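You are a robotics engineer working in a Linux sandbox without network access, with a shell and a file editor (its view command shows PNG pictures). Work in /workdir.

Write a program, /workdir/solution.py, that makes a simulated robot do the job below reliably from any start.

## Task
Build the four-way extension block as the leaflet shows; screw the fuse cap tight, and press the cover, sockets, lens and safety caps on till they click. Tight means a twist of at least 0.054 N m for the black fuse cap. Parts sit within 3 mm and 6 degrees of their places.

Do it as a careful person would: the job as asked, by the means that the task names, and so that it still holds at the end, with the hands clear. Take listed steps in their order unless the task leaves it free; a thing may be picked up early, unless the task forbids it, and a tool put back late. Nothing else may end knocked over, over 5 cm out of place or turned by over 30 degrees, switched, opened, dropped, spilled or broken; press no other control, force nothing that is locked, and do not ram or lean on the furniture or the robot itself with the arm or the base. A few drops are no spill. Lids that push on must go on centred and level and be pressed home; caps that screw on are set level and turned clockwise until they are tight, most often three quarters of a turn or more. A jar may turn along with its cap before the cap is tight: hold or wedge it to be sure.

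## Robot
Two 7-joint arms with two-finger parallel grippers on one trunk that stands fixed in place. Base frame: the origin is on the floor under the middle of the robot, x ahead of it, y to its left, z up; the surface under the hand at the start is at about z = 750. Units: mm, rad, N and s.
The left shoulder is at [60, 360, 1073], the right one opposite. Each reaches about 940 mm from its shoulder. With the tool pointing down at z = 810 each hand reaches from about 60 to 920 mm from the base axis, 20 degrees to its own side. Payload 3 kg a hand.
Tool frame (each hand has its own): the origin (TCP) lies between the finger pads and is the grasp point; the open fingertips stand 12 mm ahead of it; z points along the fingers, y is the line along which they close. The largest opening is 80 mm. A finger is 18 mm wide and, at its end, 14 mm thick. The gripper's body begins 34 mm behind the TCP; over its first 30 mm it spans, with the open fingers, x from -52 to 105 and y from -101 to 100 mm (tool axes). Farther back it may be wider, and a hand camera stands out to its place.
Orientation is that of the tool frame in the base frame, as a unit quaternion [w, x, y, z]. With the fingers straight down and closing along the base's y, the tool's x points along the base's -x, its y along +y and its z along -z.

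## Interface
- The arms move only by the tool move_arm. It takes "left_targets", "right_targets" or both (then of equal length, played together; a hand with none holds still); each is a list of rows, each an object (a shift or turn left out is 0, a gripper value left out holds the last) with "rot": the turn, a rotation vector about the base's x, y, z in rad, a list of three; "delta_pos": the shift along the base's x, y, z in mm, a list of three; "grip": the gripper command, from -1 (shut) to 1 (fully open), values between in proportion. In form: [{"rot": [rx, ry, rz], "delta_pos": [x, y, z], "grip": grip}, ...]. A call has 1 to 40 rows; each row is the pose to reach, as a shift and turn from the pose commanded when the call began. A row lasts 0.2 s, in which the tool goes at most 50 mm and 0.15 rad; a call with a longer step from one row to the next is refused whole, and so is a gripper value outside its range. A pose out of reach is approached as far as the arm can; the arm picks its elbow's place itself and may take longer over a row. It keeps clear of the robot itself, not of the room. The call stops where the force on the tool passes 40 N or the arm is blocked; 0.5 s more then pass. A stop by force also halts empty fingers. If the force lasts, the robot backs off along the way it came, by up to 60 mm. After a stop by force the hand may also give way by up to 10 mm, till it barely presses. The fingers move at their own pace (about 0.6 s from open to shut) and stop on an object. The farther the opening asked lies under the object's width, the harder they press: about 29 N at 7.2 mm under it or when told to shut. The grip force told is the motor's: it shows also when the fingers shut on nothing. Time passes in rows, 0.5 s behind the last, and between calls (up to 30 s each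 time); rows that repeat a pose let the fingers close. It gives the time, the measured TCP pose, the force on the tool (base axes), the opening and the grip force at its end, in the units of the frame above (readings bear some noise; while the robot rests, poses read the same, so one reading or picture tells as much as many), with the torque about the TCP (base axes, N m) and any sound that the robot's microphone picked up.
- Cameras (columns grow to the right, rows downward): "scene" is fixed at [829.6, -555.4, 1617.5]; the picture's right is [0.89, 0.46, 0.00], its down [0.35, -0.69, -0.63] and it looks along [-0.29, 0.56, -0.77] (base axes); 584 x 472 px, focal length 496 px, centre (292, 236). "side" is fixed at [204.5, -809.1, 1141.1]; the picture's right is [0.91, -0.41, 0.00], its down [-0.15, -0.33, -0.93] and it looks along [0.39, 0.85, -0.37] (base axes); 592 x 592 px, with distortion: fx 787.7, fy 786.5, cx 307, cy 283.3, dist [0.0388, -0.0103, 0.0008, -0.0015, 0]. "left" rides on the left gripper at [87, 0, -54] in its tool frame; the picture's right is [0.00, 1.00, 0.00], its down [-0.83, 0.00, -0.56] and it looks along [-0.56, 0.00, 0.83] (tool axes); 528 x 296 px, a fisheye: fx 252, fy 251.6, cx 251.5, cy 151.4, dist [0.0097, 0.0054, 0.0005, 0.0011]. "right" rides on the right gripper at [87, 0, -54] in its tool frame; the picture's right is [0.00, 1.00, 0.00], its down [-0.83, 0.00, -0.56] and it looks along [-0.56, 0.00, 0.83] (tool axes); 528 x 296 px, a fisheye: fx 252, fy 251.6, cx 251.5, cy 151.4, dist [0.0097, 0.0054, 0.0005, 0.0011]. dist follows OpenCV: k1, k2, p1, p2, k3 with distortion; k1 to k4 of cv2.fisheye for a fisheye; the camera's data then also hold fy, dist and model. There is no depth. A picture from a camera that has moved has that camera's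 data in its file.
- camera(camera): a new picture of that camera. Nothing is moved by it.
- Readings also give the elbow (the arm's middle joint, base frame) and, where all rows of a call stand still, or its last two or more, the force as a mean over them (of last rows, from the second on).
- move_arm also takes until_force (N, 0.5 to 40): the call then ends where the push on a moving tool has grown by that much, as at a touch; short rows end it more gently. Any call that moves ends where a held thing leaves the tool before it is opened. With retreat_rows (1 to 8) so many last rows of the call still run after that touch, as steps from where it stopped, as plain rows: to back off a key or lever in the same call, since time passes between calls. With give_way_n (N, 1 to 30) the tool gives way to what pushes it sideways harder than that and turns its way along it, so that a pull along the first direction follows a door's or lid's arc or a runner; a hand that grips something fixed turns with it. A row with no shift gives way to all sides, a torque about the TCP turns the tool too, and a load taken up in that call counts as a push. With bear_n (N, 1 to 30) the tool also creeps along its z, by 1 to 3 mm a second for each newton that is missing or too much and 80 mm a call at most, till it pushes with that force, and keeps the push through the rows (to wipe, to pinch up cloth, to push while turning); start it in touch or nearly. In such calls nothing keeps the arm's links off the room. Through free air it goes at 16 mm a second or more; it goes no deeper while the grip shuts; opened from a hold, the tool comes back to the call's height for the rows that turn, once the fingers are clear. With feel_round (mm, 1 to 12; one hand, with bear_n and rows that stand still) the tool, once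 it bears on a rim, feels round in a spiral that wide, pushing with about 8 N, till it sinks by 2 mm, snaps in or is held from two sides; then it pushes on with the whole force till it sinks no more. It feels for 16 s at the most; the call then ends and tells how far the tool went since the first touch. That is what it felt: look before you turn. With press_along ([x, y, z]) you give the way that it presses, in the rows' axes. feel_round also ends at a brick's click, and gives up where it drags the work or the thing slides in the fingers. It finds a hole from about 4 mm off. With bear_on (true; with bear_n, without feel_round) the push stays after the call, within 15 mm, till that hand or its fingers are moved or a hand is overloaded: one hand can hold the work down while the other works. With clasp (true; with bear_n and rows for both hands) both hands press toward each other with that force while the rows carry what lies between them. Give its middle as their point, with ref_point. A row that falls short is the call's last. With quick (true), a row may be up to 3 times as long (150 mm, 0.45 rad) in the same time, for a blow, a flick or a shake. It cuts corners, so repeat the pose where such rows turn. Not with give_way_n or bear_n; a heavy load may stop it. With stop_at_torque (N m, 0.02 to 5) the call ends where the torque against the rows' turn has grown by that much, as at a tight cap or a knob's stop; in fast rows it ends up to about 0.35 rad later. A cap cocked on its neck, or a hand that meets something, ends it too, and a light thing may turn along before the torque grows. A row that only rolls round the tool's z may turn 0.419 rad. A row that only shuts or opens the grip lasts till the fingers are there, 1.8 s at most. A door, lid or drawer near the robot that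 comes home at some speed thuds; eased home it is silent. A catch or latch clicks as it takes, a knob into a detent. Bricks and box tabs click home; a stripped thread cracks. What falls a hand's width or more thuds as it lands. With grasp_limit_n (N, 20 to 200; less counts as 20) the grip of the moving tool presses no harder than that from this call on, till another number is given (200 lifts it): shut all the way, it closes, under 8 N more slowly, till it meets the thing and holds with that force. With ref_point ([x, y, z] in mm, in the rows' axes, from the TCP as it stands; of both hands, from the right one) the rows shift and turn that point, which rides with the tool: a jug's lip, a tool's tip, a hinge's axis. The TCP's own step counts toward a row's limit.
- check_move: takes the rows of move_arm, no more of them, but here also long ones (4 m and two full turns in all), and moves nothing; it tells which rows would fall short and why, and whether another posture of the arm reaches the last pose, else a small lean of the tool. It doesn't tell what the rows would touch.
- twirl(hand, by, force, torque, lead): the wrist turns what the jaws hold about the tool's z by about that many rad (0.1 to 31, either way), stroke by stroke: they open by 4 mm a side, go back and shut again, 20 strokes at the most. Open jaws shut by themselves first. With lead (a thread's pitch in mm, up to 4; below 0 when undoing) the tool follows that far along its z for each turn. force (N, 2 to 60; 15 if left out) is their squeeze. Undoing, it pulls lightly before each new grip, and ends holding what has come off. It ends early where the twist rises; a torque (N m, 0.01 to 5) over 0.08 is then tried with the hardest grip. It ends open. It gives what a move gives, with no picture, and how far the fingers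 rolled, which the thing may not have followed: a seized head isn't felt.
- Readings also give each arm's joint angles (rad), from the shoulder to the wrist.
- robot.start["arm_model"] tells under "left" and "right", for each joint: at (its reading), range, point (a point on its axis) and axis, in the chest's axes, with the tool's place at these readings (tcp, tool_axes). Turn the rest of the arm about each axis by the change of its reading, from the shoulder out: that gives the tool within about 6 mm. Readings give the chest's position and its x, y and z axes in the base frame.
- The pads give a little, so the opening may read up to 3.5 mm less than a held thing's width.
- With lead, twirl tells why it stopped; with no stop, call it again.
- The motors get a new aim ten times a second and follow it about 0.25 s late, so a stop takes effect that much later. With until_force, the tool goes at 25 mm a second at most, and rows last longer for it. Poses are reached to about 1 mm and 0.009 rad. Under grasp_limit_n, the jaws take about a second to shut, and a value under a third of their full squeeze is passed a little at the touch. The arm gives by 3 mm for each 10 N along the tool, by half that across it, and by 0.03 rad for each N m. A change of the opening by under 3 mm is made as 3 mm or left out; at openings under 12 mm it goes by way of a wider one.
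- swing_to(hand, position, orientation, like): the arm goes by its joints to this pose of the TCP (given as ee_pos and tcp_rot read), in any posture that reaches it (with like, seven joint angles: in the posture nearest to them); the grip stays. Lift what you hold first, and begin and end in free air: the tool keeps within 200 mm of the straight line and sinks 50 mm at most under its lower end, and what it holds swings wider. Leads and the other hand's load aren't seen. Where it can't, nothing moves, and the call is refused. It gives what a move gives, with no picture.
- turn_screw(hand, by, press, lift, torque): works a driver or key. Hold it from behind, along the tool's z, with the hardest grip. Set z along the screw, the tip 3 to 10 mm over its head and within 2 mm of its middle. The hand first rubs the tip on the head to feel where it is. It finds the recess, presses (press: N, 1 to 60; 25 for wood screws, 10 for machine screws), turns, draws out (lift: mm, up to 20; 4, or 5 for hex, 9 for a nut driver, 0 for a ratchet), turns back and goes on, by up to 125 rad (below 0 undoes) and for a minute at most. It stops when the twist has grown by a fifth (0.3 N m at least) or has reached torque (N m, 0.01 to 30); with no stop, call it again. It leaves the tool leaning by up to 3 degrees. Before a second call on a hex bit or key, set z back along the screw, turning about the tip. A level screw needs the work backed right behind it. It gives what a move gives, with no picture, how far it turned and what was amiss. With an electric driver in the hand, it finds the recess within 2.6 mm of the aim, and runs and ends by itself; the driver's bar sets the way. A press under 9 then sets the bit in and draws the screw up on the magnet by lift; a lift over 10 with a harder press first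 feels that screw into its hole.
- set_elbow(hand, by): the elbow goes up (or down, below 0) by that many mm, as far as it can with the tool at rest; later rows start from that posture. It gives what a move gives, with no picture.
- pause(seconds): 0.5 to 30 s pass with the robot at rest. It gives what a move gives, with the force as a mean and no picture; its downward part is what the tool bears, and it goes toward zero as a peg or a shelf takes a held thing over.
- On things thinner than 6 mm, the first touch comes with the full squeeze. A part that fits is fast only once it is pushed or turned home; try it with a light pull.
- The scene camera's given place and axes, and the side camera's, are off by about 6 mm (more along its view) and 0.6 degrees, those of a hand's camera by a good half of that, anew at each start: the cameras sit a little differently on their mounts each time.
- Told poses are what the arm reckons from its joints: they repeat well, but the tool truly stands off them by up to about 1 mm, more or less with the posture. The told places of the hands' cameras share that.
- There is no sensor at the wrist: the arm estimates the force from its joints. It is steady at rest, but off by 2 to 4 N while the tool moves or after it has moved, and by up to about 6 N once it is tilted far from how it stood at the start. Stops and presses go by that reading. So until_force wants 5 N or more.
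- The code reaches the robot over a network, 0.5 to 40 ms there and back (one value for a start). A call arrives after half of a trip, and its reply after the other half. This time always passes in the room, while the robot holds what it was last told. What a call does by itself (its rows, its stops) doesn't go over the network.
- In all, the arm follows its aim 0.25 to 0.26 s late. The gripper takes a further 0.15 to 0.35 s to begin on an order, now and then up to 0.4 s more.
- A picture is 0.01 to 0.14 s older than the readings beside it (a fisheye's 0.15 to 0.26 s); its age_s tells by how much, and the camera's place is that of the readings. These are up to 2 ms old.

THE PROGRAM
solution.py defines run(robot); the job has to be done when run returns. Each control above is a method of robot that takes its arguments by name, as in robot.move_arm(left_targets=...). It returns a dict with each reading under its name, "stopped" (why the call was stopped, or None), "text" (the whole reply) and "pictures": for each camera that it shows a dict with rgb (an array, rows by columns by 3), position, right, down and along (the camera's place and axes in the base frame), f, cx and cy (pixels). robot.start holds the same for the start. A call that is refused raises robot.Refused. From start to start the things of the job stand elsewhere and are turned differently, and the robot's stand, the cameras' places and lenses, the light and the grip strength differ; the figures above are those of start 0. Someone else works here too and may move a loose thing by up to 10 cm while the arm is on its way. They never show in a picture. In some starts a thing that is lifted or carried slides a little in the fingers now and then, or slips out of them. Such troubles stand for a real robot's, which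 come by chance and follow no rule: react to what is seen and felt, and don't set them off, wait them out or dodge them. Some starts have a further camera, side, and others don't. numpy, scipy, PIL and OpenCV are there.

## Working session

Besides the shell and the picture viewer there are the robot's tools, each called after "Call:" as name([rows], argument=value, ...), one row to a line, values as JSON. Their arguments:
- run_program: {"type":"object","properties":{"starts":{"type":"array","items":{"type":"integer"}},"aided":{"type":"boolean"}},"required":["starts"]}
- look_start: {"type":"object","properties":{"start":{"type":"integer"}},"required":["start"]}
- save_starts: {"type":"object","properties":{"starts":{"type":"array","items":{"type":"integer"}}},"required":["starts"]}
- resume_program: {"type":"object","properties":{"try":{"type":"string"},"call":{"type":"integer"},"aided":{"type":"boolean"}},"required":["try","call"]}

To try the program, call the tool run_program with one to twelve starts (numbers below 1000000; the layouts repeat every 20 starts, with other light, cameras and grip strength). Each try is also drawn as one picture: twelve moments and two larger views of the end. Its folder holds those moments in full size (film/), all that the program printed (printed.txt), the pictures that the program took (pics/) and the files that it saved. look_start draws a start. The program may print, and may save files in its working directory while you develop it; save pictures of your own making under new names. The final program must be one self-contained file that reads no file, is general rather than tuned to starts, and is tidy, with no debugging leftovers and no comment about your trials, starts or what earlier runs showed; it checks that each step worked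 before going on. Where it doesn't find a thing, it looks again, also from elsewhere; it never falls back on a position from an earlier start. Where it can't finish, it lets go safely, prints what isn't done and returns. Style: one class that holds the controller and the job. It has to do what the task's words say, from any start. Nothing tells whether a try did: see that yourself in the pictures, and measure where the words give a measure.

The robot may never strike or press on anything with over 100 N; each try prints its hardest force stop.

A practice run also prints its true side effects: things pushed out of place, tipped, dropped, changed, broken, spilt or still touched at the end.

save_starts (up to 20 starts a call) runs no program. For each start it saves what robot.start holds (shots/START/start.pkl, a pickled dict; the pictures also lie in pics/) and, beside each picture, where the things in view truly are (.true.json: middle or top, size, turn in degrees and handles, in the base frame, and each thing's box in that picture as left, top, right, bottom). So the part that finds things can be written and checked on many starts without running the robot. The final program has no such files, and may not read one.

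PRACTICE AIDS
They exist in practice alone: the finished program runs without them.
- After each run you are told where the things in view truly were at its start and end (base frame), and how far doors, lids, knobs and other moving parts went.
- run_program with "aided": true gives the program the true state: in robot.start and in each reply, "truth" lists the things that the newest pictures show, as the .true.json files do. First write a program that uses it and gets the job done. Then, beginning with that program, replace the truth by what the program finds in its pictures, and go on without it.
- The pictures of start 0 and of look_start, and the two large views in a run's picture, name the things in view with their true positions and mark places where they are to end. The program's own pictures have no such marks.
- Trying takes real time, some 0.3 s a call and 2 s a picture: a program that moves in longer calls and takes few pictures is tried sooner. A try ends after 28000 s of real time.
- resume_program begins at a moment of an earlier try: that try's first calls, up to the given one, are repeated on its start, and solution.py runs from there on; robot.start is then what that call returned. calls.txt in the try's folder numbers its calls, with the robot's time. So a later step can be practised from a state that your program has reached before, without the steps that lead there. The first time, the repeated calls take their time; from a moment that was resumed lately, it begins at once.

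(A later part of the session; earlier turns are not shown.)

```bash
cd /workdir && cat src/d_job.py
```

```text
# ----------------------------------------------------------------------------------- arms

UPPER_ARM, FOREARM, LONGEST_STRETCH = 327, 393, 710
ROLL_MIDDLE, ROLL_RANGE = -0.785, 2.6
MEETING = 480, -60, TABLE_Z + 230
PARKED = [0, -0.76, 0, 2.88, 0, 1.02, 0]
# The joints' shares in a swivel of the elbow, and the third joint's angle that keeps it a little inward.
SWIVEL = np.array([-0.8, 0, 1, 0, -0.85, 0, -0.45])
TUCKED = -0.32


def wrist_of(arm, tool):
    """For a tool pose: the wrist's distance from the shoulder and, with the elbow up, the last joint's angle."""
    shoulder = carry(inverse(tool), arm.shoulder) + (0, 0, 207)
    stretch = np.hypot(length(shoulder[:2]) - 88, shoulder[2])
    slope = np.arccos(np.clip((stretch ** 2 + FOREARM ** 2 - UPPER_ARM ** 2) / (2 * FOREARM * stretch), 0.3, 1))
    forearm = shoulder + stretch * np.tan(slope) * tool[2, :3]
    return stretch, wrapped(arm.side * np.arctan2(forearm[1], forearm[0]), ROLL_MIDDLE)


def effort(arm, tool):
    """How awkward a tool pose, and the way down to it, is for the arm; infinite out of reach."""
    stretch, roll = wrist_of(arm, tool)
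    roll_range = ROLL_RANGE - 0.6 * (tool[2, 2] > -0.5)
    if max(stretch, wrist_of(arm, raised(tool, 60))[0]) > LONGEST_STRETCH or abs(roll - ROLL_MIDDLE) > roll_range:
        return np.inf
    crossing = max(-arm.side * tool[1, 3] - 180, 0)
    return 0.04 * roll ** 2 + stretch / 2000 + max(stretch - 685, 0) / 50 + crossing / 30


def fingers_of(arm, tool):
    return [(FINGER, tool @ spin(z=turn) @ shift(y=arm.opening / 2)) for turn in (0, np.pi)]


def has_room(tool, width, obstacles):
    return not any(collide(*pair) for pair in itertools.product(obstacles, hand_bodies(tool, width)))


def approach(arm, kind, grip, pose, obstacles):
    """The easiest of a part's like poses at which the hand has room for a grip: (effort, pose)."""
    poses = like_poses(kind, pose)
    for cost, n in sorted((effort(arm, like @ grip.frame), n) for n, like in enumerate(poses)):
        if cost < np.inf and has_room(poses[n] @ grip.frame, grip.width, obstacles):
            return cost, poses[n]
    return np.inf, None


def offer(arm, hold):
    """The tool pose, pointing across to the other arm, that holds a part out as upright as can be; or None."""
    lean = arm.side * max(np.arcsin(np.clip(hold.frame[2, 2], -1, 1)), 0)
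    tools = [shift(*MEETING) @ spin(x=lean) @ spin(z=yaw * DEG) @ hold.frame for yaw in range(0, 360, 15)]
    tools = [tool for tool in tools if abs(tool[0, 2]) < 0.1 and arm.side * tool[1, 2] < 0.1]
    return min((tool for tool in tools if effort(arm, tool) < np.inf), key=lambda tool: effort(arm, tool), default=None)


def within_reach(arm, tool):
    """The tool pose, drawn toward the shoulder as far as it takes to reach it."""
    for _ in range(200):
        if wrist_of(arm, tool)[0] > LONGEST_STRETCH + 3:
            tool = shift(*3 * unit(arm.shoulder[:2] - tool[:2, 3])) @ tool
    return tool


def posture_of(arm, tool):
    """A tool pose as x, y, z, lean about x and y, and yaw; the yaw is one that the wrist can make."""
    axis = np.cross((0, 0, -1), tool[:3, 2])
    lean = unit(axis) * np.arctan2(length(axis), -tool[2, 2])
    level = spin(*-lean) @ tool @ DOWN
    outward = np.arctan2(*(tool[:2, 3] - arm.shoulder[:2])[::-1])
    yaw = wrapped(np.arctan2(level[1, 0], level[0, 0]), outward + arm.side * wrist_of(arm, tool)[1])
    return np.r_[tool[:3, 3], lean[:2], yaw]


def tool_at(posture):
    return shift(*posture[:3]) @ spin(*posture[3:5]) @ spin(z=posture[5]) @ DOWN


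# ------------------------------------------------------------------------------------ job

TOUCH_N, PRESS_N = 7, 30
CAP_TORQUE, CAP_PITCH, CAP_TURNS = 0.12, 1.5, 3
OFFSETS = (0, 0), (4, 0), (-4, 0), (0, 4), (0, -4)
PRODS = grips("y", 0, 0)
SPIRAL = np.reshape([(0.16 * angle * np.sin(angle), 0.16 * angle * np.cos(angle))
                     for angle in np.sqrt(np.arange(1, 61) * 9.0)], (-1, 3, 2))


class Job:
    """Drives both arms and keeps track of the block, the loose parts and the fitted ones."""

    def __init__(self, robot):
        self.robot = robot
        self.arms = [Record(name=name, side=side, mount=MOUNT, gain=None, block=None, held=None,
                            shoulder=np.add(robot.start["chest position"], robot.start["arm_model"][name]["point"][0]))
                     for name, side in (("left", 1), ("right", -1))]
        self.block = shift(z=TABLE_Z + BOARD_THICKNESS)
        self.loose, self.fitted, self.decoys = [], [], []
        self.covered = np.mgrid[-100:215:5, -440:440:5, 0:1].reshape(3, -1).T
        self.lost_at, self.survey_yaws = np.zeros(3), itertools.cycle((0, -0.8, -1.6))
        self.clicks = self.pops = 0
        self.note(robot.start)
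        for arm in self.arms:
            arm.aim = arm.pose

    def run(self):
        """Does the leaflet's steps as far as they work out, and ends with empty hands clear of the block."""
        try:
            self.find_block()
            self.take_stock()
            for kind, goal in LEAFLET:
                self.fit(kind, goal)
                self.secure()
            print("The extension block is built.")
        except Exception as trouble:
            print(f"Stopped: {trouble}. Not fitted: {', '.join(kind.name for kind, _ in LEAFLET[len(self.fitted):])}.")
        for arm in self.arms:
            with contextlib.suppress(RuntimeError, self.robot.Refused):
                if arm.held:
                    self.set_down(arm, arm.held.way.source)
                self.park(arm)

    # ---- moving

    def note(self, reply):
        """Takes the readings of a reply."""
        for arm in self.arms:
            arm.pose = shift(*reply[arm.name + "_ee_pos"])
            arm.pose[:3, :3] = Rotation.from_quat(np.roll(reply[arm.name + "_tcp_rot"], -1)).as_matrix()
            arm.opening, arm.joints = reply[arm.name + "_opening"], np.array(reply[arm.name + "_joint angles"])
            if arm.held and arm.opening < min(arm.held.opening - 3, 0.6 * arm.held.opening):
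                arm.held = None
        self.listen(reply)

    def listen(self, reply):
        """Counts the sounds of parts that click home or pop loose."""
        sounds = " ".join(line for line in reply["text"].splitlines() if line.startswith("heard"))
        self.clicks += sounds.count("snap") + sounds.count("click")
        self.pops += sounds.count("pop")

    def move(self, arm, poses, opening=None, touching=False, **options):
        """Plays tool poses as rows and tells whether they ran to their end.

        arm.aim is where the last command puts the tool in free air; readings there correct it."""
        steps = [step_between(arm.aim, pose) for pose in poses]
        grip = {} if opening is None else {"grip": min(opening, 80) / 40 - 1}
        rows = [{"delta_pos": step[:3].tolist(), "rot": step[3:].tolist(), **grip} for step in steps]
        reply = self.robot.move_arm(**{arm.name + "_targets": rows}, **options)
        self.note(reply)
        finished = not reply["stopped"] and "out of reach" not in reply["text"]
        error = step_between(poses[-1], arm.pose)
        share = 1 if not finished else 0 if touching else 1 if length(error[:3]) > 2 else 0.3
        arm.aim = nudge(poses[-1], share * error)
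        return finished

    def swing(self, arm, tool, joints):
        """Goes by the joints to a tool pose, in the posture nearest to the given one."""
        orientation = np.roll(Rotation.from_matrix(tool[:3, :3]).as_quat(), 1)
        with contextlib.suppress(self.robot.Refused):
            self.note(self.robot.swing_to(hand=arm.name, position=tool[:3, 3].tolist(),
                                          orientation=orientation.tolist(), like=list(map(float, joints))))
            arm.aim = arm.pose

    def clear_above(self, arm, tool):
        """The tool pose, raised till the hand and what it holds pass over everything."""
        bodies = hand_bodies(tool, arm.opening) + ([(arm.held.body, tool @ arm.held.pose)] if arm.held else [])
        lowest = min(carry(pose, body.corners)[:, 2].min() for body, pose in bodies)
        highest = max(carry(pose, body.corners)[:, 2].max() for body, pose in self.things())
        return raised(tool, max(highest + 12 - lowest, 0))

    def travel(self, arm, target, opening=None):
        """Goes up, across and down to a tool pose, and tells whether it got there."""
        start, end = posture_of(arm, arm.aim), posture_of(arm, target)
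        count = int(max(length(end[:3] - start[:3]) / 38, length(end[3:] - start[3:]) / 0.13)) + 2
        across = [within_reach(arm, self.clear_above(arm, tool_at(posture)))
                  for posture in np.linspace(start, end, count)]
        corners = [arm.aim, *across]
        path = [pose for leg in zip(corners, corners[1:]) for pose in straight(*leg)]
        for n in range(0, len(path), 10):
            if not self.move(arm, path[n:n + 10], opening):
                return False
            if abs(arm.joints[2] - TUCKED) > 0.25:
                self.swing(arm, arm.aim, arm.joints + (TUCKED - arm.joints[2]) * SWIVEL)
        return misfit(FINGER, path[-1], target) < 0.5 or self.move(arm, straight(arm.aim, target), opening)

    def lower(self, arm, target, force, stride=2.0):
        """Sinks to a tool pose, or till the push grows by force; gives the height left over it."""
        self.move(arm, straight(arm.aim, target, stride)[:40], touching=True, until_force=force)
        return arm.pose[2, 3] - target[2, 3]

    def set_opening(self, arm, opening):
        if not self.move(arm, [arm.aim], opening, touching=True):
            self.move(arm, [arm.aim], opening, touching=True)

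    def rise(self, arm, by):
        self.move(arm, straight(arm.aim, raised(arm.aim, by), 15))

    def park(self, arm):
        """Takes a hand out of the other one's way."""
        rest = shift(*arm.shoulder + (300, 10 * arm.side, -50)) @ DOWN
        if misfit(FINGER, arm.pose, rest) > 10:
            self.travel(arm, within_reach(arm, raised(self.clear_above(arm, arm.aim), 30)))
            self.swing(arm, rest, PARKED)
        if misfit(FINGER, arm.pose, rest) > 10 and not self.travel(arm, rest):
            raise RuntimeError(f"the {arm.name} arm is blocked")

    def other(self, arm):
        return self.arms[arm is self.arms[0]]

    def nearer_arm(self, point):
        return min(self.arms, key=lambda arm: length(arm.shoulder - point))

    # ---- seeing

    def things(self, block=None, without=None):
        """The block and the loose parts, as (body, pose)."""
        block = self.block if block is None else block
        return [(BASE.body, block), *[(kind.body, block @ goal) for kind, goal in self.fitted],
                *[(item.body, item.pose) for item in self.loose if item is not without]]

    def ground(self, place):
        """The height of the table, the mat or the block at a place."""
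        x, y = np.subtract(place, self.block[:2, 3]) @ self.block[:2, :2]
        if abs(x) < BASE.body.high[0] and abs(y) < BASE.body.high[1]:
            return self.block[2, 3] + DECKS[len(self.fitted)]
        on_mat = BOARD.low[0] < x < BOARD.high[0] and abs(y) < BOARD.high[1]
        return self.block[2, 3] - (0 if on_mat else BOARD_THICKNESS)

    def look(self, arm):
        """A new view from a hand at rest."""
        self.note(self.robot.pause(seconds=0.5))
        reply = self.robot.camera(camera=arm.name)
        self.listen(reply)
        view = view_of(reply["pictures"][arm.name])
        view.tool = view.eye @ inverse(MOUNT)
        view.tool[:3, 3] = arm.pose[:3, 3]
        view.eye = view.tool @ arm.mount
        view.gain = white_balance(view) if arm.gain is None else arm.gain
        view.screens = fingers_of(arm, view.tool)
        if all(other.gain is not None for other in self.arms):
            shown = pixels_at(view.image, project(view.lens, carry(inverse(view.eye) @ self.block, self.covered)))
            self.covered = self.covered[likeness(shown * view.gain, "mat") < 0.6]
        return view

    def look_from(self, arm, tool, opening=80):
        self.park(self.other(arm))
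        self.travel(arm, within_reach(arm, self.clear_above(arm, tool)), opening)
        return self.look(arm)

    def find_pads(self, arm, view):
        """Roughly places a hand's camera by where it shows the open finger pads."""
        guesses = [view.tool @ MOUNT @ shift(*offset) @ inverse(MOUNT)
                   for offset in itertools.product((-4, 0, 4), (-4, 0, 4), (-10, 0, 10))]
        bare = Record(**{**vars(view), "eye": view.tool @ MOUNT, "screens": []})
        pads = clearest(measure([bare], OPEN_PADS, guess, (6, 6, 6, 1e-4, 1e-4, 1e-4), reaches=(7, 5, 3, 2))
                        for guess in guesses)
        arm.mount = inverse(pads.pose) @ bare.eye
        view.eye = view.tool @ arm.mount

    def find_block(self):
        """Looks over the table for the base, then measures it with each hand."""
        for x, y in ((560, 130), (560, -60), (640, 280), (400, 200), (400, -200), (620, -280)):
            arm = self.arms[y < 0]
            view = self.look_from(arm, shift(x, y, TABLE_Z + 220) @ DOWN)
            self.find_pads(arm, view)
            found = search(view, BASE.stances, lambda place: self.block[2, 3], np.array([x + 60, y]), 300, tries=6)
            if found and found[0].score > CLEAR and all(self.calibrate(arm, found[0].pose) for arm in self.arms):
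                self.block = nudge(self.arms[0].block, step_between(*[arm.block for arm in self.arms]) / 2)
                return
        raise RuntimeError("the base was not found")

    def calibrate(self, arm, block):
        """Finds how the camera sits on a hand, and where that hand has the base, from views all round."""
        views, arm.block = [], block
        for y, z, yaw in ((60, 210, 0), (105, 130, 0), (105, 80, 60), (105, 80, -90), (105, 110, -165)):
            tool = shift(*carry(arm.block, (0, 0, z)) + (0, arm.side * y, 0)) @ spin(z=arm.side * yaw * DEG) @ DOWN
            views.append(self.look_from(arm, tool))
            if len(views) == 1:
                self.find_pads(arm, views[0])
            sights = [sight(view, BASE.body) for view in views] + [(view, OPEN_PADS, []) for view in views]

            def mount_and_block(step):
                return nudge(np.eye(4), step[:6]) @ arm.mount, nudge(arm.block, step[6:])

            def place(step):
                mount, base = mount_and_block(step)
                return [inverse(view.tool @ mount) @ base for view in views] + [inverse(mount)] * len(views)

            spread = (1, 1, 1, 0.006, 0.006, 0.006, 8, 8, 2, 1e-4, 1e-4, 0.03)
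            fit = fit_edges(sights, place, spread, (7, 5, 4, 3, 2, 2))
            arm.mount, arm.block = mount_and_block(fit.unknowns)
        arm.gain, arm.home = views[0].gain, arm.block
        return fit.quality > 0.4

    def survey(self):
        """Views of the whole work place, each time from another side."""
< truncated lines 296-482 >
... < np.inf else self.rescue(arms, item, goal)

    # ---- taking

    def settle(self, views, item):
        """A loose part's pose from two views: level on what bears it, unless it clearly leans."""
        others, centre = self.things(without=item), middle(item)
        ray = (centre - views[0].eye[:3, 3]) / (centre[2] - views[0].eye[2, 3])
        poses = [levelled(shift(*(z + way.rest[2, 3] - item.pose[2, 3]) * ray) @ item.pose @ inverse(way.rest), z)
                 @ spin(z=turn) @ way.rest
                 for way in stances_near(item) for z in levels_near(self.ground, centre) for turn in (0, np.pi)]
        flat = clearest(measure(views, item.body, pose, (3, 3, 0.15, 1e-4, 1e-4, 0.15), others, reaches=WIDE)
                        for pose in poses)
        leaning = [measure(views, item.body, shift(*z * ray) @ item.pose, FREE, others, reaches=WIDE)
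                   for z in (-6, 0, 6)]
        return unless_beaten(flat, leaning, 1.1 if item.body.span[:2].min() > BROAD else 1.4)

    def confirm(self, view, item):
        """Updates a loose part's pose from a close view; tells whether it shows clearly."""
        others, radius = self.things(without=item), 20 + item.body.span.max() / 4
        seen = clearest([measure([view], item.body, shift(*offset) @ item.pose, FLAT, others) for offset in OFFSETS]
                        + search(view, stances_near(item), self.ground, middle(item)[:2], radius, others))
        there = seen.score > (0.8 if item.examined else 1.2) * CLEAR
        if there:
            item.body, item.pose = seen.body, seen.pose
        return there

    def look_for(self, arm, kind):
        """Looks round under a hand for a part that is not where it was thought to be."""
        self.lost_at = np.r_[arm.pose[:2, 3], self.block[2, 3]]
        views = [self.look_from(arm, shift(*self.lost_at) @ spin(z=arm.side * yaw) @ shift(-30, 0, 150) @ DOWN)
                 for yaw in (-1.6, 0)]
        self.spot(kind, views, fallen=True)

    def take(self, way, goal):
        """Looks closely at a part and picks it up; gives the transfer begun, or None."""
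        arm, item, expected = way.arm, way.item, middle(way.item)
        above = raised(way.source @ way.grip.frame, 55)
        asides = sorted((above @ spin(z=turn) for turn in (-0.8, 0.8)),
                        key=lambda tool: abs(wrist_of(arm, tool)[1] - ROLL_MIDDLE))
        first = self.look_from(arm, asides[self.doubts(item) % 2])
        if not self.confirm(first, item):
            return self.doubt(item)
        limit, way = way.cost + 2, self.plan([arm], item, goal)
        if way.cost > limit or length(middle(item) - expected) > 20:
            return None
        second = self.look_from(arm, raised(way.source @ way.grip.frame, 25), way.grip.width + 14)
        item.pose = self.settle([first, second], item).pose
        seen = measure([second], item.body, item.pose, (1, 1, 0.01, 1e-4, 1e-4, 0.03), self.things(without=item))
        if seen.score < (FAINT if item.examined else 0.85 * CLEAR):
            return self.doubt(item)
        item.pose = seen.pose
        way = self.plan([arm], item, goal)
        return way if way.cost < limit + 2 and self.pinch(way) else None

    def pinch(self, way):
        """Lowers the fingers round a measured part and lifts it; tells whether they got it."""
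        arm, tool = way.arm, way.source @ way.grip.frame
        if not self.travel(arm, raised(tool, 22), way.grip.width + 9) or self.lower(arm, tool, TOUCH_N, 4) > 2.5:
            self.rise(arm, 30)
            self.take_stock(way.item.kind)
            return False
        self.grasp(way, tool)
        self.forget(way.item)
        self.rise(arm, 25)
        return arm.held is not None

    def grasp(self, way, tool):
        """Closes the fingers near a tool pose; they stay shut only where they meet the part's width."""
        arm, grip = way.arm, way.grip
        self.set_opening(arm, 0)
        if abs(arm.opening - grip.width + 0.7) > min(2.5, grip.width / 2):
            self.set_opening(arm, max(arm.opening, grip.width) + 8)
            return
        offset = step_between(np.eye(4), inverse(arm.pose) @ tool) * (1, 0, 1, 0, 1, 0)
        pose = nudge(np.eye(4), offset) @ inverse(grip.frame)
        arm.held = Record(body=way.item.kind.body, pose=pose, gripped=pose, way=way, opening=arm.opening)

    def hand_over(self, way):
        """Passes a part from the hand that picked it up to the other one; gives the onward transfer, or None."""
        giver, onward, taker = way.arm, way.onward, way.onward.arm
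        self.bring(giver, way.offer)
        if not giver.held:
            return None
        frame = way.grip.frame @ inverse(way.offer) @ onward.source @ onward.grip.frame
        pose = giver.pose @ giver.held.pose
        if self.travel(taker, pose @ frame @ shift(z=-90), onward.grip.width + 14):
            self.move(taker, straight(taker.aim, pose @ frame @ shift(z=-28), 20))
            view = self.look(taker)
            seen = measure([view], way.item.kind.body, pose, (1, 1, 1, 0.02, 0.02, 0.02), fingers_of(giver, giver.pose))
            tool = (seen.pose if seen.score > CLEAR else pose) @ frame
            self.lower(taker, tool, TOUCH_N, 4)
            self.grasp(onward, tool)
        leaver = giver if taker.held else taker
        leaver.held = None
        self.set_opening(leaver, max(leaver.opening + 8, 13))
        self.move(leaver, straight(leaver.aim, leaver.aim @ shift(z=-80), 20))
        self.park(leaver)
        if taker.held:
            onward.source = next(self.free_places(way.item), way.source)
            return onward
        self.set_down(giver, way.source)
        return None

    # ---- fitting

    def bring(self, arm, tool):
        """Carries the held part to a tool pose; an arm that is hindered starts afresh from its rest."""
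        for _ in range(2):
            if self.travel(arm, tool) or not arm.held:
                return
            self.park(arm)
        raise RuntimeError(f"the {arm.name} arm is blocked")

    def line_up(self, arm, target, heights):
        """Brings the held part over a pose on the block; gives the tool pose that seats it, or None."""
        for height in heights:
            if arm.held:
                self.bring(arm, raised(arm.block @ target @ inverse(arm.held.pose), height))
            view = self.look(arm)
            if not arm.held:
                return None
            self.track_held(arm, view)
            self.track_block(arm, view, (arm.held.body, view.tool @ arm.held.pose))
        return arm.block @ target @ inverse(arm.held.pose)

    def rub(self, arm, seat, offsets):
        """Slides the held part through offsets from its seat under a light push; tells whether it sank."""
        height = arm.pose[2, 3]
        self.move(arm, [shift(x, y, height - seat[2, 3] - 1.8) @ seat for x, y in offsets], touching=True)
        return arm.pose[2, 3] < height - 0.6

    def insert(self, arm, kind, seat):
        """Lowers the held part into its place, feeling round where it catches; tells whether it is in."""
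        clicks, pressed = self.clicks, 0
        if not self.move(arm, straight(arm.aim, raised(seat, kind.travel + 3))):
            return False
        for arc in [None, *SPIRAL]:
            if not arm.held:
                return False
            if arc is not None and not self.rub(arm, seat, arc):
                continue
            left = self.lower(arm, shift(z=seat[2, 3] - arm.aim[2, 3] - 4) @ arm.aim, TOUCH_N) - 4
            if kind.clicks and left < kind.slack and self.clicks == clicks:
                self.press(arm)
                pressed += 1
            if self.clicks > clicks or pressed > 1 or left < kind.slack and not kind.clicks:
                return True
        return pressed > 0 if kind.clicks else arm.held is not None and left < kind.slack + 1.5

    def bed_in(self, arm):
        """Draws a slender part toward the end at which it is held, so that its far end drops off any ledge."""
        overhang = (arm.aim @ arm.held.pose - arm.aim)[:2, 3]
        if length(overhang) > BROAD:
            self.rub(arm, arm.aim, np.outer((-1.5, -2.5, -2.5, -2.5, -0.5), unit(overhang)))

    def press(self, arm, force=PRESS_N):
        self.lower(arm, raised(arm.aim, -20), force, 1.0)

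    def release(self, arm):
        """Takes the load off the fingers, opens them and rises."""
        arm.held = None
        self.move(arm, [shift(*arm.pose[:3, 3] - arm.aim[:3, 3]) @ arm.aim], touching=True)
        self.set_opening(arm, max(arm.opening + 8, 13))
        self.rise(arm, 35)

    def set_down(self, arm, pose):
        """Leaves the held part at a pose on the table."""
        seat = self.line_up(arm, inverse(arm.block) @ pose, [22])
        if seat is not None:
            self.lower(arm, raised(seat, -5), TOUCH_N)
        if arm.held:
            kind = arm.held.way.item.kind
            self.loose += [] if kind.tippy else [Record(kind=kind, body=kind.body, pose=pose, examined=False)]
            self.release(arm)

    def twirl(self, arm, by):
        """Turns the fuse cap; gives how far the fingers rolled and whether the twist stopped them."""
        reply = self.robot.twirl(hand=arm.name, by=by, torque=CAP_TORQUE, lead=float(np.sign(by)) * CAP_PITCH)
        self.note(reply)
        arm.aim = arm.pose
        return reply["fingers rolled"], "torque" in (reply["stopped"] or "")

    def screw_tight(self, arm):
        """Runs the cap down its whole thread and gives it a last twist; tells whether it is tight."""
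        rolled = 0
        for _ in range(8):
            turn, stopped = self.twirl(arm, 24)
            rolled += turn
            if arm.opening < 5:
                return False
            if stopped and turn < 0.5 and rolled > (CAP_TURNS - 0.7) * 2 * np.pi:
                self.set_opening(arm, 0)
                self.move(arm, [arm.aim @ spin(z=0.03 * n) for n in range(1, 13)], touching=True)
                return True
            if stopped and turn < 0.5:
                self.twirl(arm, -rolled - 0.5)
                rolled = 0
        return False

    def prod(self, arm, point):
        """Presses on a point of the block with the shut fingers."""
        ways = [shift(*carry(arm.block, point)) @ spin(z=yaw) @ grip.frame
                for grip in PRODS for yaw in np.arange(4) * np.pi / 4]
        tool = min(ways, key=lambda tool: effort(arm, tool) + 30 * (1 + tool[2, 2]))
        self.travel(arm, raised(tool, 12), 0)
        self.lower(arm, raised(tool, -4), TOUCH_N)
        self.press(arm, PRESS_N + 5)
        self.rise(arm, 35)

    def inspect(self, arm, kind, goal):
        """Where a part that was let go at its goal has come to lie, or None if it is not there."""
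        view = self.look(arm)
        self.track_block(arm, view, (kind.body, arm.block @ goal))
        home, others, tip = arm.block @ goal, self.things(arm.block), min(kind.travel / kind.body.span[1], 0.2)
        seen = measure([view], kind.body, home, (1.5, 1.5, 0.3, 1e-3, 1e-3, 0.04), others)
        rivals = [measure([view], kind.body, home @ shift(z=share * kind.travel) @ spin(x=turn), FREE, others)
                  for share, turn in ((0, 0), (1, 0), (0.5, tip), (0.5, -tip))]
        seen = unless_beaten(seen, [rival for rival in rivals if rival.pose[2, 3] > home[2, 3] - 2],
                             1 if kind.slender else 1.5)
        return seen if seen.score > FAINT else None

    def mount(self, way):
        """Brings the held part home; tells whether it sits there as it should."""
        arm, kind, clicks = way.arm, way.item.kind, self.clicks
        for heights in ((30, 6), (6,), (6,)):
            seat = self.line_up(arm, way.target, np.add(heights, kind.travel))
            if seat is None:
                return False
            if self.insert(arm, kind, seat):
                break
        else:
            if arm.held:
                self.set_down(arm, way.source)
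            return False
        if kind.slender and arm.held:
            self.bed_in(arm)
        fast = self.screw_tight(arm) if kind is FUSE_CAP else False
        self.release(arm)
        seen = self.inspect(arm, kind, way.target)
        sits = seen is not None and misfit(kind.body, seen.pose, arm.block @ way.target) < 3.5
        for y in (-53, 78, -153) if kind is COVER else (0,):
            if sits and kind.clicks and self.clicks == clicks:
                self.prod(arm, carry(way.target, (0, y, kind.body.high[2])))
        if self.clicks > clicks if kind.clicks else fast if kind is FUSE_CAP else sits:
            return True
        if seen is not None:
            self.loose.append(Record(kind=kind, body=kind.body, pose=seen.pose, examined=True))
        return False

    def choose(self, kind, goal):
        """The next transfer toward a goal, or None.  Of like parts, one on the block goes first, then the lowest."""
        there = [item for item in self.stock(kind) if self.ground(middle(item)[:2]) > self.block[2, 3]]
        ways = [self.plan(self.arms, item, goal) for item in there or self.stock(kind)]
        return min((way for way in ways if way.arm), key=lambda way: way.cost + way.item.pose[2, 3] / 10, default=None)

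    def fit(self, kind, goal):
        """Does one step of the leaflet."""
        searches = 4
        for _ in range(10):
            first = self.choose(kind, goal)
            while searches and (first is None or self.missing(kind) and searches == 4):
                self.take_stock(kind)
                first, searches = self.choose(kind, goal), searches - 1
            if first is None:
                break
            way = self.take(first, goal)
            if way and way.onward:
                way = self.hand_over(way)
            if way and not way.final:
                self.set_down(way.arm, self.block @ way.target)
            elif way and self.mount(way):
                self.fitted.append((kind, goal))
                return
            if self.missing(kind):
                self.look_for((way or first).arm, kind)
        raise RuntimeError(f"the {kind.name} could not be fitted")

    def secure(self):
        """Where a part was heard to come loose, presses on the clicked ones in turn till it has clicked again."""
        places = [goal[1, 3] for kind, goal in self.fitted if kind.clicks]
        for y in dict.fromkeys(places[::-1]):
            if self.clicks - self.pops < len(places):
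                top = max(goal[2, 3] + kind.body.high[2] for kind, goal in self.fitted
                          if abs(goal[1, 3] - y) < kind.body.high[1] + 15)
                arm = self.nearer_arm(carry(self.block, (0, y, top)))
                self.park(self.other(arm))
                self.prod(arm, (0, y, top))
        if self.clicks - self.pops < len(places):
            print("A part was heard to come loose and has not clicked again.")
        self.pops = self.clicks - len(places)


def run(robot):
    Job(robot).run()
```

```bash
cd /workdir && sed -n 294,484p src/d_job.py
```

```text
    def survey(self):
        """Views of the whole work place, each time from another side."""
        yaw = next(self.survey_yaws)
        return [self.look_from(arm, shift(*self.block[:3, 3] + (x, arm.side * y, 150)) @ spin(z=arm.side * yaw) @ DOWN)
                for arm in self.arms[::-1] for x, y in ((50, 130), (50, 350), (-140, 350), (-140, 130))]

    def spot(self, kind, views, fallen=False):
        """Adds the parts of a kind that are still missing, as far as the views show them."""
        stances = kind.stances + kind.falls if fallen else kind.stances
        tries = 14 if fallen and kind is FUSE else 8 if kind is SOCKET else 2 + fallen
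        found = [item for view in views for item in
                 search(view, stances, self.ground, carry(view.tool, (-35, 0, 0))[:2], 210, self.things(), tries)]
        home = raised(self.block @ LEAFLET[len(self.fitted)][1], 3)
        found += [measure(views, kind.body, home, FREE, self.things(), reaches=WIDE)] if fallen else []
        for item in found:
            item.kind, item.examined = kind, fallen
            item.score *= 0.7 ** self.doubts(item) * (1 + 0.4 * (fallen and length(middle(item) - self.lost_at) < 130))
        for item in apart(found)[:self.missing(kind) + fallen]:
            if self.missing(kind) and (not fallen or self.examine(item)):
                self.loose.append(item)
            elif self.missing(kind):
                self.doubt(item)

    def doubt(self, item):
        """Gives up a finding that a closer look has not borne out."""
        self.decoys.append(middle(item))
        self.forget(item)

    def doubts(self, item):
        """How often a closer look at this place has shown nothing."""
        return sum(length(middle(item) - place) < 15 for place in self.decoys)

    def examine(self, item):
        """Finds how a part that may have fallen lies, from views all round; tells whether it is there."""
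        kind, centre, others = item.kind, middle(item), self.things()
        arm = self.nearer_arm(centre)
        yaw = np.arctan2(*(centre - arm.shoulder)[1::-1]) + arm.side * ROLL_MIDDLE
        views = [self.look_from(arm, shift(*centre) @ shift(z=45) @ spin(z=yaw + arm.side * turn) @ DOWN)
                 for turn in (-2, 0, 2)]
        guesses = [guess for view in views for way in kind.stances + kind.falls
                   for guess in search(view, [way], self.ground, centre[:2], 25 + kind.body.span.max() / 4, others, 2)]
        lying, leaning = ([measure(views, guess.body, guess.pose, spread, others, reaches=WIDE * 2)
                           for guess in [item, *guesses]] for spread in (FLAT, ASKEW))
        best = polished(views, clearest(leaning), others)
        leaning += [best, *[measure(views, best.body, best.pose @ twin, FREE, others) for twin in kind.twins]]
        found = [seen for seen in [*lying, *leaning, polished(views, clearest(leaning), others)]
                 if seen.score > 0.8 * CLEAR and stands_free(seen, others)]
        for seen in lying:
            seen.score *= 1.15
        if found:
            seen = max(found, key=lambda seen: seen.score * seen.support ** 0.5)
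            item.body, item.pose = seen.body, seen.pose
        return bool(found)

    def missing(self, kind):
        return sum(other is kind for other, _ in LEAFLET[len(self.fitted):]) - len(self.stock(kind))

    def stock(self, kind):
        return [item for item in self.loose if item.kind is kind]

    def forget(self, item):
        self.loose = [other for other in self.loose if other is not item]

    def take_stock(self, lost=None):
        """Finds the loose parts, beginning with those that are hardest to mistake."""
        views, self.loose = self.survey(), []
        for kind in (COVER, SWITCH, GREEN, BLUE, BROWN, SAFETY_CAP, SOCKET, LENS, INLET, FUSE_CAP, FUSE):
            if self.missing(kind) and kind is not lost:
                self.spot(kind, views)
        if lost:
            self.spot(lost, views, fallen=True)

    def track_block(self, arm, view, screen):
        """Measures the block anew by its outermost parts that sit fast; a screen (body, pose) hides some of it."""
        members = [(BASE, np.eye(4)), *self.fitted]
        fast = [n for n, (kind, _) in enumerate(members) if kind is COVER or kind is SOCKET] or [0]
        things = [*self.things(arm.block), screen]
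        sights = [sight(view, things[n][0], things[:n] + things[n + 1:]) for n in fast]

        def fit_from(start, spread, support=20):
            fit = fit_edges(sights, lambda step: [back @ nudge(start, step) @ members[n][1] for n in fast], spread)
            return Record(pose=nudge(start, fit.unknowns), score=fit.quality * min(1, fit.support / support),
                          support=max(fit.support, support))

        flat, back = levelled(arm.block, arm.home[2, 3]), inverse(view.eye)
        seen = clearest(fit_from(start, (1, 1, 0.2, 1e-4, 1e-4, 0.005)) for start in (flat, arm.home))
        seen = unless_beaten(seen, [fit_from(shift(x, y, 1) @ flat, (3, 3, 1.5, 0.01, 0.03, 0.015), seen.support)
                                    for x, y in ((0, 0), (0, 7), (0, -7), (5, 0), (-5, 0))])
        if seen.score > CLEAR:
            arm.block = seen.pose

    def track_held(self, arm, view):
        """Measures how the part sits in the fingers: as it was gripped, unless it clearly slid."""
        held = arm.held

        def fit_from(pose, spread):
            return measure([view], held.body, pose, spread, self.things(arm.block), frame=view.tool)

        gripped = view.tool @ held.gripped
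        seen = unmoved = fit_from(gripped, (0.5, 0.3, 0.1, 1e-3, 1e-3, 1e-3))
        sunk = [fit_from(raised(gripped, -drop), (0.4, 0.3, 1.5, 1e-3, 1e-3, 1e-3)) for drop in (0, 3, 7)]
        seen = unless_beaten(seen, sunk)
        seen = unless_beaten(seen, [fit_from(shift(*x * view.tool[:3, 0]) @ seen.pose, (2, 0.3, 0.2, 1e-3, 1e-3, 1e-3))
                                    for x in (-4, 0, 4)])
        if held.body.span[:2].min() > BROAD:
            seen = unless_beaten(seen, [fit_from(view.tool @ spin(y=turn) @ inverse(view.tool) @ seen.pose,
                                                 (2, 0.3, 1, 1e-3, 0.1, 1e-3)) for turn in (-0.1, 0, 0.1)])
        held.pose = inverse(view.tool) @ seen.pose
        if seen is not unmoved:
            held.gripped = held.pose

    # ---- planning

    def obstacles(self, item):
        return [(BOARD, self.block), (SURROUNDINGS, self.block), *self.things(without=item)]

    def transfer(self, arms, item, start, end, final, also=()):
        """The cheapest way to take a part from one pose, also clear of some bodies there, to another."""
        obstacles, best = self.obstacles(item), Record(cost=np.inf, arm=None, item=item)
        for grip, arm in itertools.product(item.kind.grips, arms):
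            straight_on = grip.exact and (grip.frame[2, 2] < -0.999 or item.kind is not FUSE_CAP)
            if grip.cost >= best.cost or final and not straight_on:
                continue
            taking, source = approach(arm, item.kind, grip, start, [*also, *obstacles])
            if grip.cost + taking < best.cost:
                leaving, target = approach(arm, item.kind, grip, end, obstacles)
                if grip.cost + taking + leaving < best.cost:
                    best = Record(cost=grip.cost + taking + leaving, arm=arm, item=item, grip=grip, source=source,
                                  target=inverse(self.block) @ target, final=final, onward=None)
        return best

    def pick_ups(self, arms, item, pinches, cost):
        """The ways in which a hand has room to pick up a fallen part from above, the handiest first."""
        obstacles, ways = self.obstacles(item), []
        for hold, source, arm in itertools.product(pinches, like_poses(item.kind, item.pose), arms):
            tool = source @ hold.frame
            if tool[2, 2] < -0.68:
                extra = hold.cost + effort(arm, tool) + 6 * (1 + tool[2, 2]) + 4 * abs(tool[2, 1])
                ways.append(Record(cost=cost + extra, arm=arm, item=item, grip=hold, source=source, final=False))
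        for way in sorted(ways, key=lambda way: way.cost):
            if way.cost < np.inf and has_room(way.source @ way.grip.frame, way.grip.width, obstacles):
                yield way

    def rescue(self, arms, item, goal):
        """A way to pass a fallen part to the other hand, which takes it the right way up; else into the open."""
        kind = item.kind
        places = [place @ spin(z=turn) for place in itertools.islice(self.free_places(item), 0, 9, 3)
                  for turn in (0, np.pi)]
        for way in self.pick_ups(arms, item, kind.holds, 20):
            way.offer = offer(way.arm, way.grip)
            for end in [] if way.offer is None else [goal] if kind.tippy else places:
                way.onward = self.transfer([self.other(way.arm)], item, way.offer @ inverse(way.grip.frame), end,
                                           kind.tippy, hand_bodies(way.offer, way.grip.width))
                if way.onward.arm:
                    return way
        foot = np.r_[middle(item)[:2], carry(item.pose, item.body.corners)[:, 2].min()]
        for way in self.pick_ups(arms, item, kind.fetches, 30):
            for place in self.free_places(item, 32):
                end = shift(*place[:3, 3] - foot) @ way.source
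                if effort(way.arm, end @ way.grip.frame) < np.inf:
                    way.target, way.onward = inverse(self.block) @ end, None
                    return way
        return Record(cost=np.inf, arm=None, item=item)

    def free_places(self, item, margin=14):
        """Poses on bare mat where a part can be set down, the handiest for both arms first."""
        body, others = item.kind.body, self.things(without=item)
        places = [self.block @ shift(x, y) for x in (-76, 0, 90, 130, 180) for y in range(-400, 401, 40)]
        for pose in sorted(places, key=lambda pose: max(length(pose[:3, 3] - arm.shoulder) for arm in self.arms)):
            covered = carry(inverse(pose) @ self.block, self.covered)[:, :2]
            if not (np.abs(covered) < body.span[:2] / 2 + margin).all(1).any() and not any(
                    collide((body, pose), other) for other in others):
                yield pose

    def plan(self, arms, item, goal):
        """The next transfer for a part: to its goal, or to a place where it can be gripped anew."""
        goal = self.block @ goal
        best = self.transfer(arms, item, item.pose, goal, True)
        detour = 12 if item.kind.tippy else 2
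        tries = 3 if best.cost > detour + 1 else 0
        for place in self.free_places(item) if tries else ():
            first = self.transfer(arms, item, item.pose, place, False)
            if first.cost < np.inf:
                first.cost += detour + self.transfer(self.arms, item, place, goal, True).cost
            best = min(best, first, key=lambda way: way.cost)
            tries -= 1 if first.cost < np.inf else 0.2
            if tries <= 0:
                break
        return best if best.cost < np.inf else self.rescue(arms, item, goal)

    # ---- taking
```

```bash
cd /workdir && cat src/b_kit.py
```

```text
# ------------------------------------------------------------------------------------ kit
# A part's frame has its origin under its middle, z up and y along the block, toward the inlet.

# A colour runs between two hues (log red/green, log blue/green), with some slack and a range of brightness.
COLOURS = {"white": ((-0.01, -0.04), (0.03, -0.08), 0.07, (40, 400)),
           "grey": ((-0.05, 0.01), (-0.03, 0.05), 0.05, (25, 145)),
           "black": ((-0.13, -0.08), (0.08, -0.07), 0.12, (0, 52)),
           "hole": ((-0.05, 0.02), (0.02, -0.05), 0.15, (0, 50)),
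           "red": ((0.6, -0.09), (1.35, -0.36), 0.2, (12, 140)),
           "orange": ((0.46, -0.7), (0.57, -1.5), 0.09, (25, 170)),
           "yellow": ((0.14, -0.7), (0.22, -1.6), 0.07, (25, 220)),
           "wood": ((0.2, -0.3), (0.28, -0.43), 0.08, (12, 110)),
           "brass": ((0.13, -0.55), (0.27, -0.95), 0.15, (15, 250)),
           "brown": ((0.33, -0.31), (0.43, -0.42), 0.08, (10, 90)),
           "green": ((-0.45, -0.42), (-1.03, -0.78), 0.18, (12, 140)),
           "blue": ((-0.3, 0.35), (-0.68, 0.64), 0.18, (15, 160)),
           "steel": ((-0.11, -0.09), (0.03, -0.03), 0.08, (35, 240)),
           "sand": ((-0.06, -0.13), (0.12, -0.22), 0.07, (35, 160)),
           "mat": ((-0.23, -0.08), (-0.19, -0.08), 0.045, (35, 140)),
           "sheen": ((-0.03, -0.02), (0.02, 0.01), 0.05, (45, 90)),
           "gleam": ((0.0, 0.0), (0.1, -0.5), 0.12, (190, 500)),
           "window": None}
GLARES = {"black": "sheen", "brass": "gleam"}
MAT_RGB = (70, 90, 82)
COLOUR_NAMES = list(COLOURS)
UNDERSIDE = -0.02, 1.0
WINDOWS = (-128, -28, -78, 22)
BROAD = 40
TABLE_Z = 750
BOARD_THICKNESS = 12
DOWN = np.diag([-1.0, 1.0, -1.0, 1.0])
MOUNT = shift(86.5, 0, -53.5) @ spin(y=-np.arctan2(87, 128)) @ spin(z=np.pi / 2)


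def base_shape():
    solids = [solid("white", (58, 330), (0, 3), radius=7.5), solid("white", (44, 2.5), (0, 15.8), (0, -163.75)),
              solid("white", (32.1, 26.1), (2, 11.8), (0, 120)), solid("window", (28.5, 22.5), inlay(11.8), (0, 120)),
              solid("white", (33.8, 2), (2, 11.6), (0, 141.4)),
              disc("black", 14.3, (2, 32.7), (0, 64)), disc("hole", 8.6, inlay(32.7), (0, 64))]
    for side in (1, -1):
        solids += [solid("white", (2.5, 316), (0, 15.8), (side * 27.75, 0)),
                   solid("white", (7.4, 2.5), (0, 15.8), (side * 18.3, 163.75)),
                   solid("white", (2.2, 21), (2, 11.6), (side * 15.8, 152)),
                   solid("white", (44, 3), (2, 10.8), (0, side * 97.15 - 53))]
        solids += [solid("white", (5.4, 4), (2, 11.3), (x, side * 88.25 - 53)) for x in (7.5, -7.5)]
    return shape(*solids, pitch=3)


def cover_shape():
    return shape(solid("white", (58, 330), (0, 15), radius=7.5), solid("window", (27.2, 21.1), inlay(15), (0, 120)),
                 disc("window", 7.6, inlay(15), (0, 92)), disc("window", 15.7, inlay(15), (0, 64)),
                 *[solid("window", (43, 37), inlay(15), (0, y)) for y in WINDOWS], pitch=3)


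def mark(colour, point, size, hole=False):
    """What gives a part away in a picture: a blob of a colour, or a hole in that colour."""
    return Record(colour=colour, point=np.array(point, float), size=size, hole=hole)


def grips(across, width, floor, at=(0, 0), cost=0.0, sideways=(), tilts=range(-21, 50, 7), exact=True):
    """Ways to pinch a part across its x or y with the fingertips no lower than floor: the tool's pose in
    the part's frame at several tilts and shifts sideways.  A grip that is not exact only fetches the part."""
    return [Record(frame=shift(*at, floor) @ spin(z=(across == "x") * np.pi / 2 + flip)
                   @ shift(side, 0, 12 * np.cos(tilt) + 9.5 * abs(np.sin(tilt))) @ spin(y=tilt) @ DOWN,
                   width=width, aside=abs(side), exact=exact and abs(side) < 7,
                   cost=cost + abs(side) / 10 + (tilt / 0.35) ** 2 * (1 + (tilt < 0)))
            for flip in (0, np.pi) for side in (0, *sideways, *np.negative(sideways)) for tilt in np.radians(tilts)]


def holds(across, width, depth, frame=spin(y=np.pi)):
    """Ways to pinch a fallen part that leave its top free: so deep past the origin of a frame, against its z."""
    return [Record(frame=frame @ grip.frame, width=width, cost=grip.aside / 10)
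            for grip in grips(across, width, -depth, sideways=(3.2, 6.4, 9.6), tilts=range(-90, 91, 15))]


def endwise(body, turns):
    """Ways to pinch a small part that lies on its side from end to end."""
    frames = [shift(z=body.span[2] / 2) @ spin(z=n * np.pi / 2) @ spin(y=np.pi / 2) for n in range(max(4 // turns, 1))]
    return [hold for frame in frames for hold in holds("x", body.span[2], body.span[:2].min() / 2 - 1, frame)
            if body.span.max() < BROAD]


def stance(body, sign, tilt=(0, 0), height=0.0):
    """A way in which a loose part shows: its shape, its mark and its pose over the ground."""
    rest = spin(*np.radians(tilt))
    return Record(body=body, mark=sign, rest=raised(rest, height - carry(rest, body.corners)[:, 2].min()))


def part(name, body, sign, turns=1, travel=9, slack=1.5, clicks=False, pinches=(), perch=None, housed=(),
         tippy=False, falls=(), fallen_sign=None, fallen_pinches=(), fetches=(), twins=()):
    """A kind of part.  It looks the same at so many turns about z, and nearly so when moved by one of twins.
    It sinks by travel into its place (less slack under a light push), and may wait in a holder: perch above
    the mat, or in the stances housed.  After a fall it may lie tilted about x and y by the degrees in falls."""
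    return Record(name=name, body=body, turns=turns, travel=travel, slack=slack, clicks=clicks, tippy=tippy,
                  grips=sorted(pinches, key=lambda grip: grip.cost), holds=fallen_pinches, twins=twins,
                  fetches=[*endwise(body, turns), *fetches], slender=body.span[1] > 10 * body.span[0],
                  stances=housed or [stance(body, sign, height=z) for z in (perch, 0) if z is not None],
                  falls=[stance(body, fallen_sign if fallen_sign and length(tilt) > 30 else sign, tilt)
                         for tilt in falls])


def like_poses(kind, pose):
    return [pose @ spin(z=2 * np.pi * n / kind.turns) for n in range(kind.turns)]


def rail(colour, y):
    body = shape(solid(colour, (9.5, 15.7), (0, 19.3), (0, y)), solid("brass", (6, 190), (0, 3)),
                 *[solid("brass", (4.1, 8.2), (2, 11.5), (0, clip)) for clip in (-75, -25, 25, 75)])
    strip = [hold for place in {-50, 0, 50} - {y} for side in (1, -1)
             for hold in holds("x", 3, 2.5, shift(0, place, 1.5) @ spin(y=side * np.pi / 2))]
    return part(colour + " rail", body, mark(colour, (0, y, 14), 14), turns=1 if y else 2,
                pinches=grips("y", 16, 12.5, (0, y)), perch=6, falls=[(7, 0), (-7, 0), (0, 90), (0, -90)],
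                fallen_sign=mark(colour, (0, y, 10), 16), fallen_pinches=strip)


ROUND = 24
FUSE_SOLIDS = disc("steel", 6.2, (0, 6.5)), disc("sand", 5.7, (6.5, 25.5)), disc("steel", 6.2, (25.5, 32))
BASE = part("base", base_shape(), mark("black", (0, 64, 22), 17))
INLET = part(
    "inlet", shape(solid("black", (28, 20), (0, 22.6)), solid("window", (20.6, 2), (5, 17.2), (0, 9.02)),
                   *[disc("brass", 3.2, (21, 23.4), (x, -5)) for x in (-8, 0, 8)], pitch=1.5),
    mark("black", (0, 0, 3), 26), travel=13, slack=2, pinches=grips("x", 28, 14.3) + grips("y", 20, 11, cost=0.5),
    falls=[(90, 0), (-90, 0), (0, 90), (0, -90), (180, 0)], fallen_sign=mark("black", (0, 0, 11), 26),
    fallen_pinches=holds("x", 28, 11.5) + holds("y", 20, 11.5))
SWITCH = part(
    "switch", shape(solid("black", (25.2, 18.3), (0, 30)), solid("red", (19.9, 14), (30, (34, 0.25)), radius=2),
                    pitch=1.5),
    mark("red", (0, 0, 33), 18), turns=2, slack=3, pinches=grips("x", 26, 16) + grips("y", 20, 24, cost=1.5),
    falls=[(90, 0), (0, 90), (180, 0)], fallen_sign=mark("black", (0, 0, 15), 28),
    fallen_pinches=holds("x", 26, 13) + holds("y", 20, 13))
BROWN, GREEN, BLUE = rail("brown", 50), rail("green", 0), rail("blue", -50)
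COVER = part(
    "cover", cover_shape(), mark("white", (0, 64, 15), 16, hole=True), slack=2.5, clicks=True,
    pinches=grips("x", 58, 3, sideways=(50,)) + grips("y", 13, 9, (0, -3), cost=1)
    + [grip for y, bar in ((-53, 13), (-103, 13), (-155.75, 18.5), (147.75, 34.5))
       for grip in grips("y", bar, 5, (0, y), cost=abs(y) / 20, exact=False)],
    falls=[(7, 0), *[(0, side * lean) for lean in (15, 30, 45) for side in (1, -1)]],
    twins=[shift(y=50), shift(y=-50), *[shift(y=y) @ spin(z=np.pi) for y in (-56, -106, -156)]])
FUSE = part(
    "fuse", shape(*FUSE_SOLIDS, pitch=1), mark("sand", (0, 0, 20), 8), ROUND, travel=19, slack=5,
    pinches=grips("y", 6, 22), tippy=True, falls=[(0, 0), (90, 0)], fallen_pinches=holds("y", 6, 17),
    housed=[stance(shape(*FUSE_SOLIDS, disc("wood", 17, (0, 13)), pitch=1.5), mark("wood", (0, 0, 8), 17))])
FUSE_CAP = part(
    "fuse cap", shape(disc("black", 20.4, ((0, 0.7), 3, 13.5, (17, 0.7))), disc("hole", 8.5, UNDERSIDE), pitch=1.5),
    mark("black", (0, 0, 6), 21), ROUND, travel=13, slack=8.5, pinches=grips("y", 21, 5),
    falls=[(90, 0), (180, 0)], fallen_sign=mark("black", (0, 0, 10), 21), fallen_pinches=holds("y", 21, 12))
LENS = part(
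    "lens", shape(disc("orange", 5.4, ((0, 0.5), 2, 6)), disc("orange", 12.7, (5.6, 12.8, (16, 1.1), (17.8, 2.9))),
                  pitch=1),
    mark("orange", (0, 0, 13), 13), ROUND, travel=6, slack=2.8, clicks=True, perch=6,
    pinches=grips("x", 13, 9, sideways=(4,)), tippy=True, falls=[(55, 0), (90, 0), (180, 0)],
    fallen_sign=mark("orange", (0, 0, 11), 13), fallen_pinches=holds("y", 6, 4.8))
SOCKET = part(
    "socket", shape(solid("grey", (40.6, 34.6), ((0, 0.4), 1, 6.5)),
                    solid("grey", (47.9, 41.9), ((5.9, 0.7), 6.6, 13.4, (14, 0.6)), radius=4),
                    disc("window", 37.8, (13, 14.005)),
                    *[disc("hole", 5.8, face, (x, 0)) for x in (-9.5, 9.5) for face in (inlay(14), UNDERSIDE)],
                    pitch=1.5),
    mark("grey", (9.5, 0, 14), 6, hole=True), turns=2, travel=6, slack=2.4, clicks=True,
    pinches=grips("x", 48, 7.5, sideways=(7, 13)) + grips("y", 42, 7.5, sideways=(8, 16)),
    falls=[(25, 0), (0, 25), (180, 0), (155, 0), (0, 155)], fallen_sign=mark("grey", (9.5, 0, 0), 6, hole=True),
    fallen_pinches=holds("x", 48, 12.5) + holds("y", 42, 12.5))
SAFETY_CAP = part(
    "safety cap", shape(disc("yellow", 33, (9.6, 12.3)),
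                        solid("yellow", (24, 11.8), (12, 21.3, (22.3, 0.9)), radius=1.5),
                        *[disc("yellow", 4.2, ((0, 0.6), 2, 10), (x, 0)) for x in (-9.5, 9.5)], pitch=1.5),
    mark("yellow", (0, 0, 15), 30), turns=2, travel=10, slack=6, clicks=True, perch=3,
    pinches=grips("y", 11.5, 15) + grips("x", 24, 15, cost=1.5), tippy=True,
    falls=[(34, 0), (134, 0), (180, 0)], fallen_sign=mark("yellow", (0, 0, 12), 30),
    fallen_pinches=holds("x", 23.5, 8.5),
    fetches=[hold for n in range(4) for hold in holds("x", 33, 17, spin(z=n * np.pi / 4) @ spin(y=np.pi))])

LEAFLET = [(INLET, shift(0, 153, 3)), (SWITCH, shift(0, 120, 3)),
           (BROWN, shift(-15, -53, 3)), (GREEN, shift(0, -53, 3)), (BLUE, shift(15, -53, 3)),
           (COVER, shift(0, 0, 16)), (FUSE, shift(0, 64, 14)), (FUSE_CAP, shift(0, 64, 33.3)), (LENS, shift(0, 92, 25)),
           *[(SOCKET, shift(0, y, 25)) for y in WINDOWS], *[(SAFETY_CAP, shift(0, y, 29)) for y in (-78, -128)]]
# The height of the block's top at each step.
DECKS = [16] * 6 + [31] * 7 + [39] * 3

FINGER = shape(solid("black", (20, 16), (-9, 11), (0, 7)), solid("white", (23, 24), (-45, -7), (0, 16)), pitch=5)
FINGER_ROOM = shape(solid("black", (20, 18), (-9, 12), (0, 9.5)), solid("white", (24, 30), (-45, -9), (0, 17)))
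OPEN_PADS = shape(*[solid("black", (18.95, 8.86), (-5.2, 8.9), (0, y)) for y in (-44.43, 44.43)], pitch=1)
OPEN_PADS.weights *= np.abs(OPEN_PADS.points[:, 1]) > 42
PALM = shape(solid("white", (72, 210), (-110, -29)), solid("black", (30, 50), (-100, -44), (-42, 0)),
             solid("black", (56, 42), (-105, -41), (97, 0)), disc("white", 110, (-260, -105)), pitch=5)
BOARD = shape(solid("mat", (335, 900), (-BOARD_THICKNESS, 0), (57.5, 0)), solid("wood", (82, 354), (0, 6)), pitch=6)
# Out of bounds for the hand: the table, the leaflet's stand and the room beside the board.
SURROUNDINGS = shape(solid("white", (1200, 1400), (-100, -BOARD_THICKNESS)),
                     *[solid("white", (300, 490), (-BOARD_THICKNESS, z), (380 + 0.55 * z, 0))
                       for z in range(30, 331, 50)],
                     *[solid("white", (1200, 200), (-BOARD_THICKNESS, 500), (0, y)) for y in (-660, 660)], pitch=40)


def hand_bodies(tool, width):
    """The room that the hand needs to close on a width, or to let go of it, as (body, pose)."""
    return [(PALM, tool), *[(FINGER_ROOM, tool @ spin(z=turn) @ shift(y=width / 2)) for turn in (0, np.pi)]]
```

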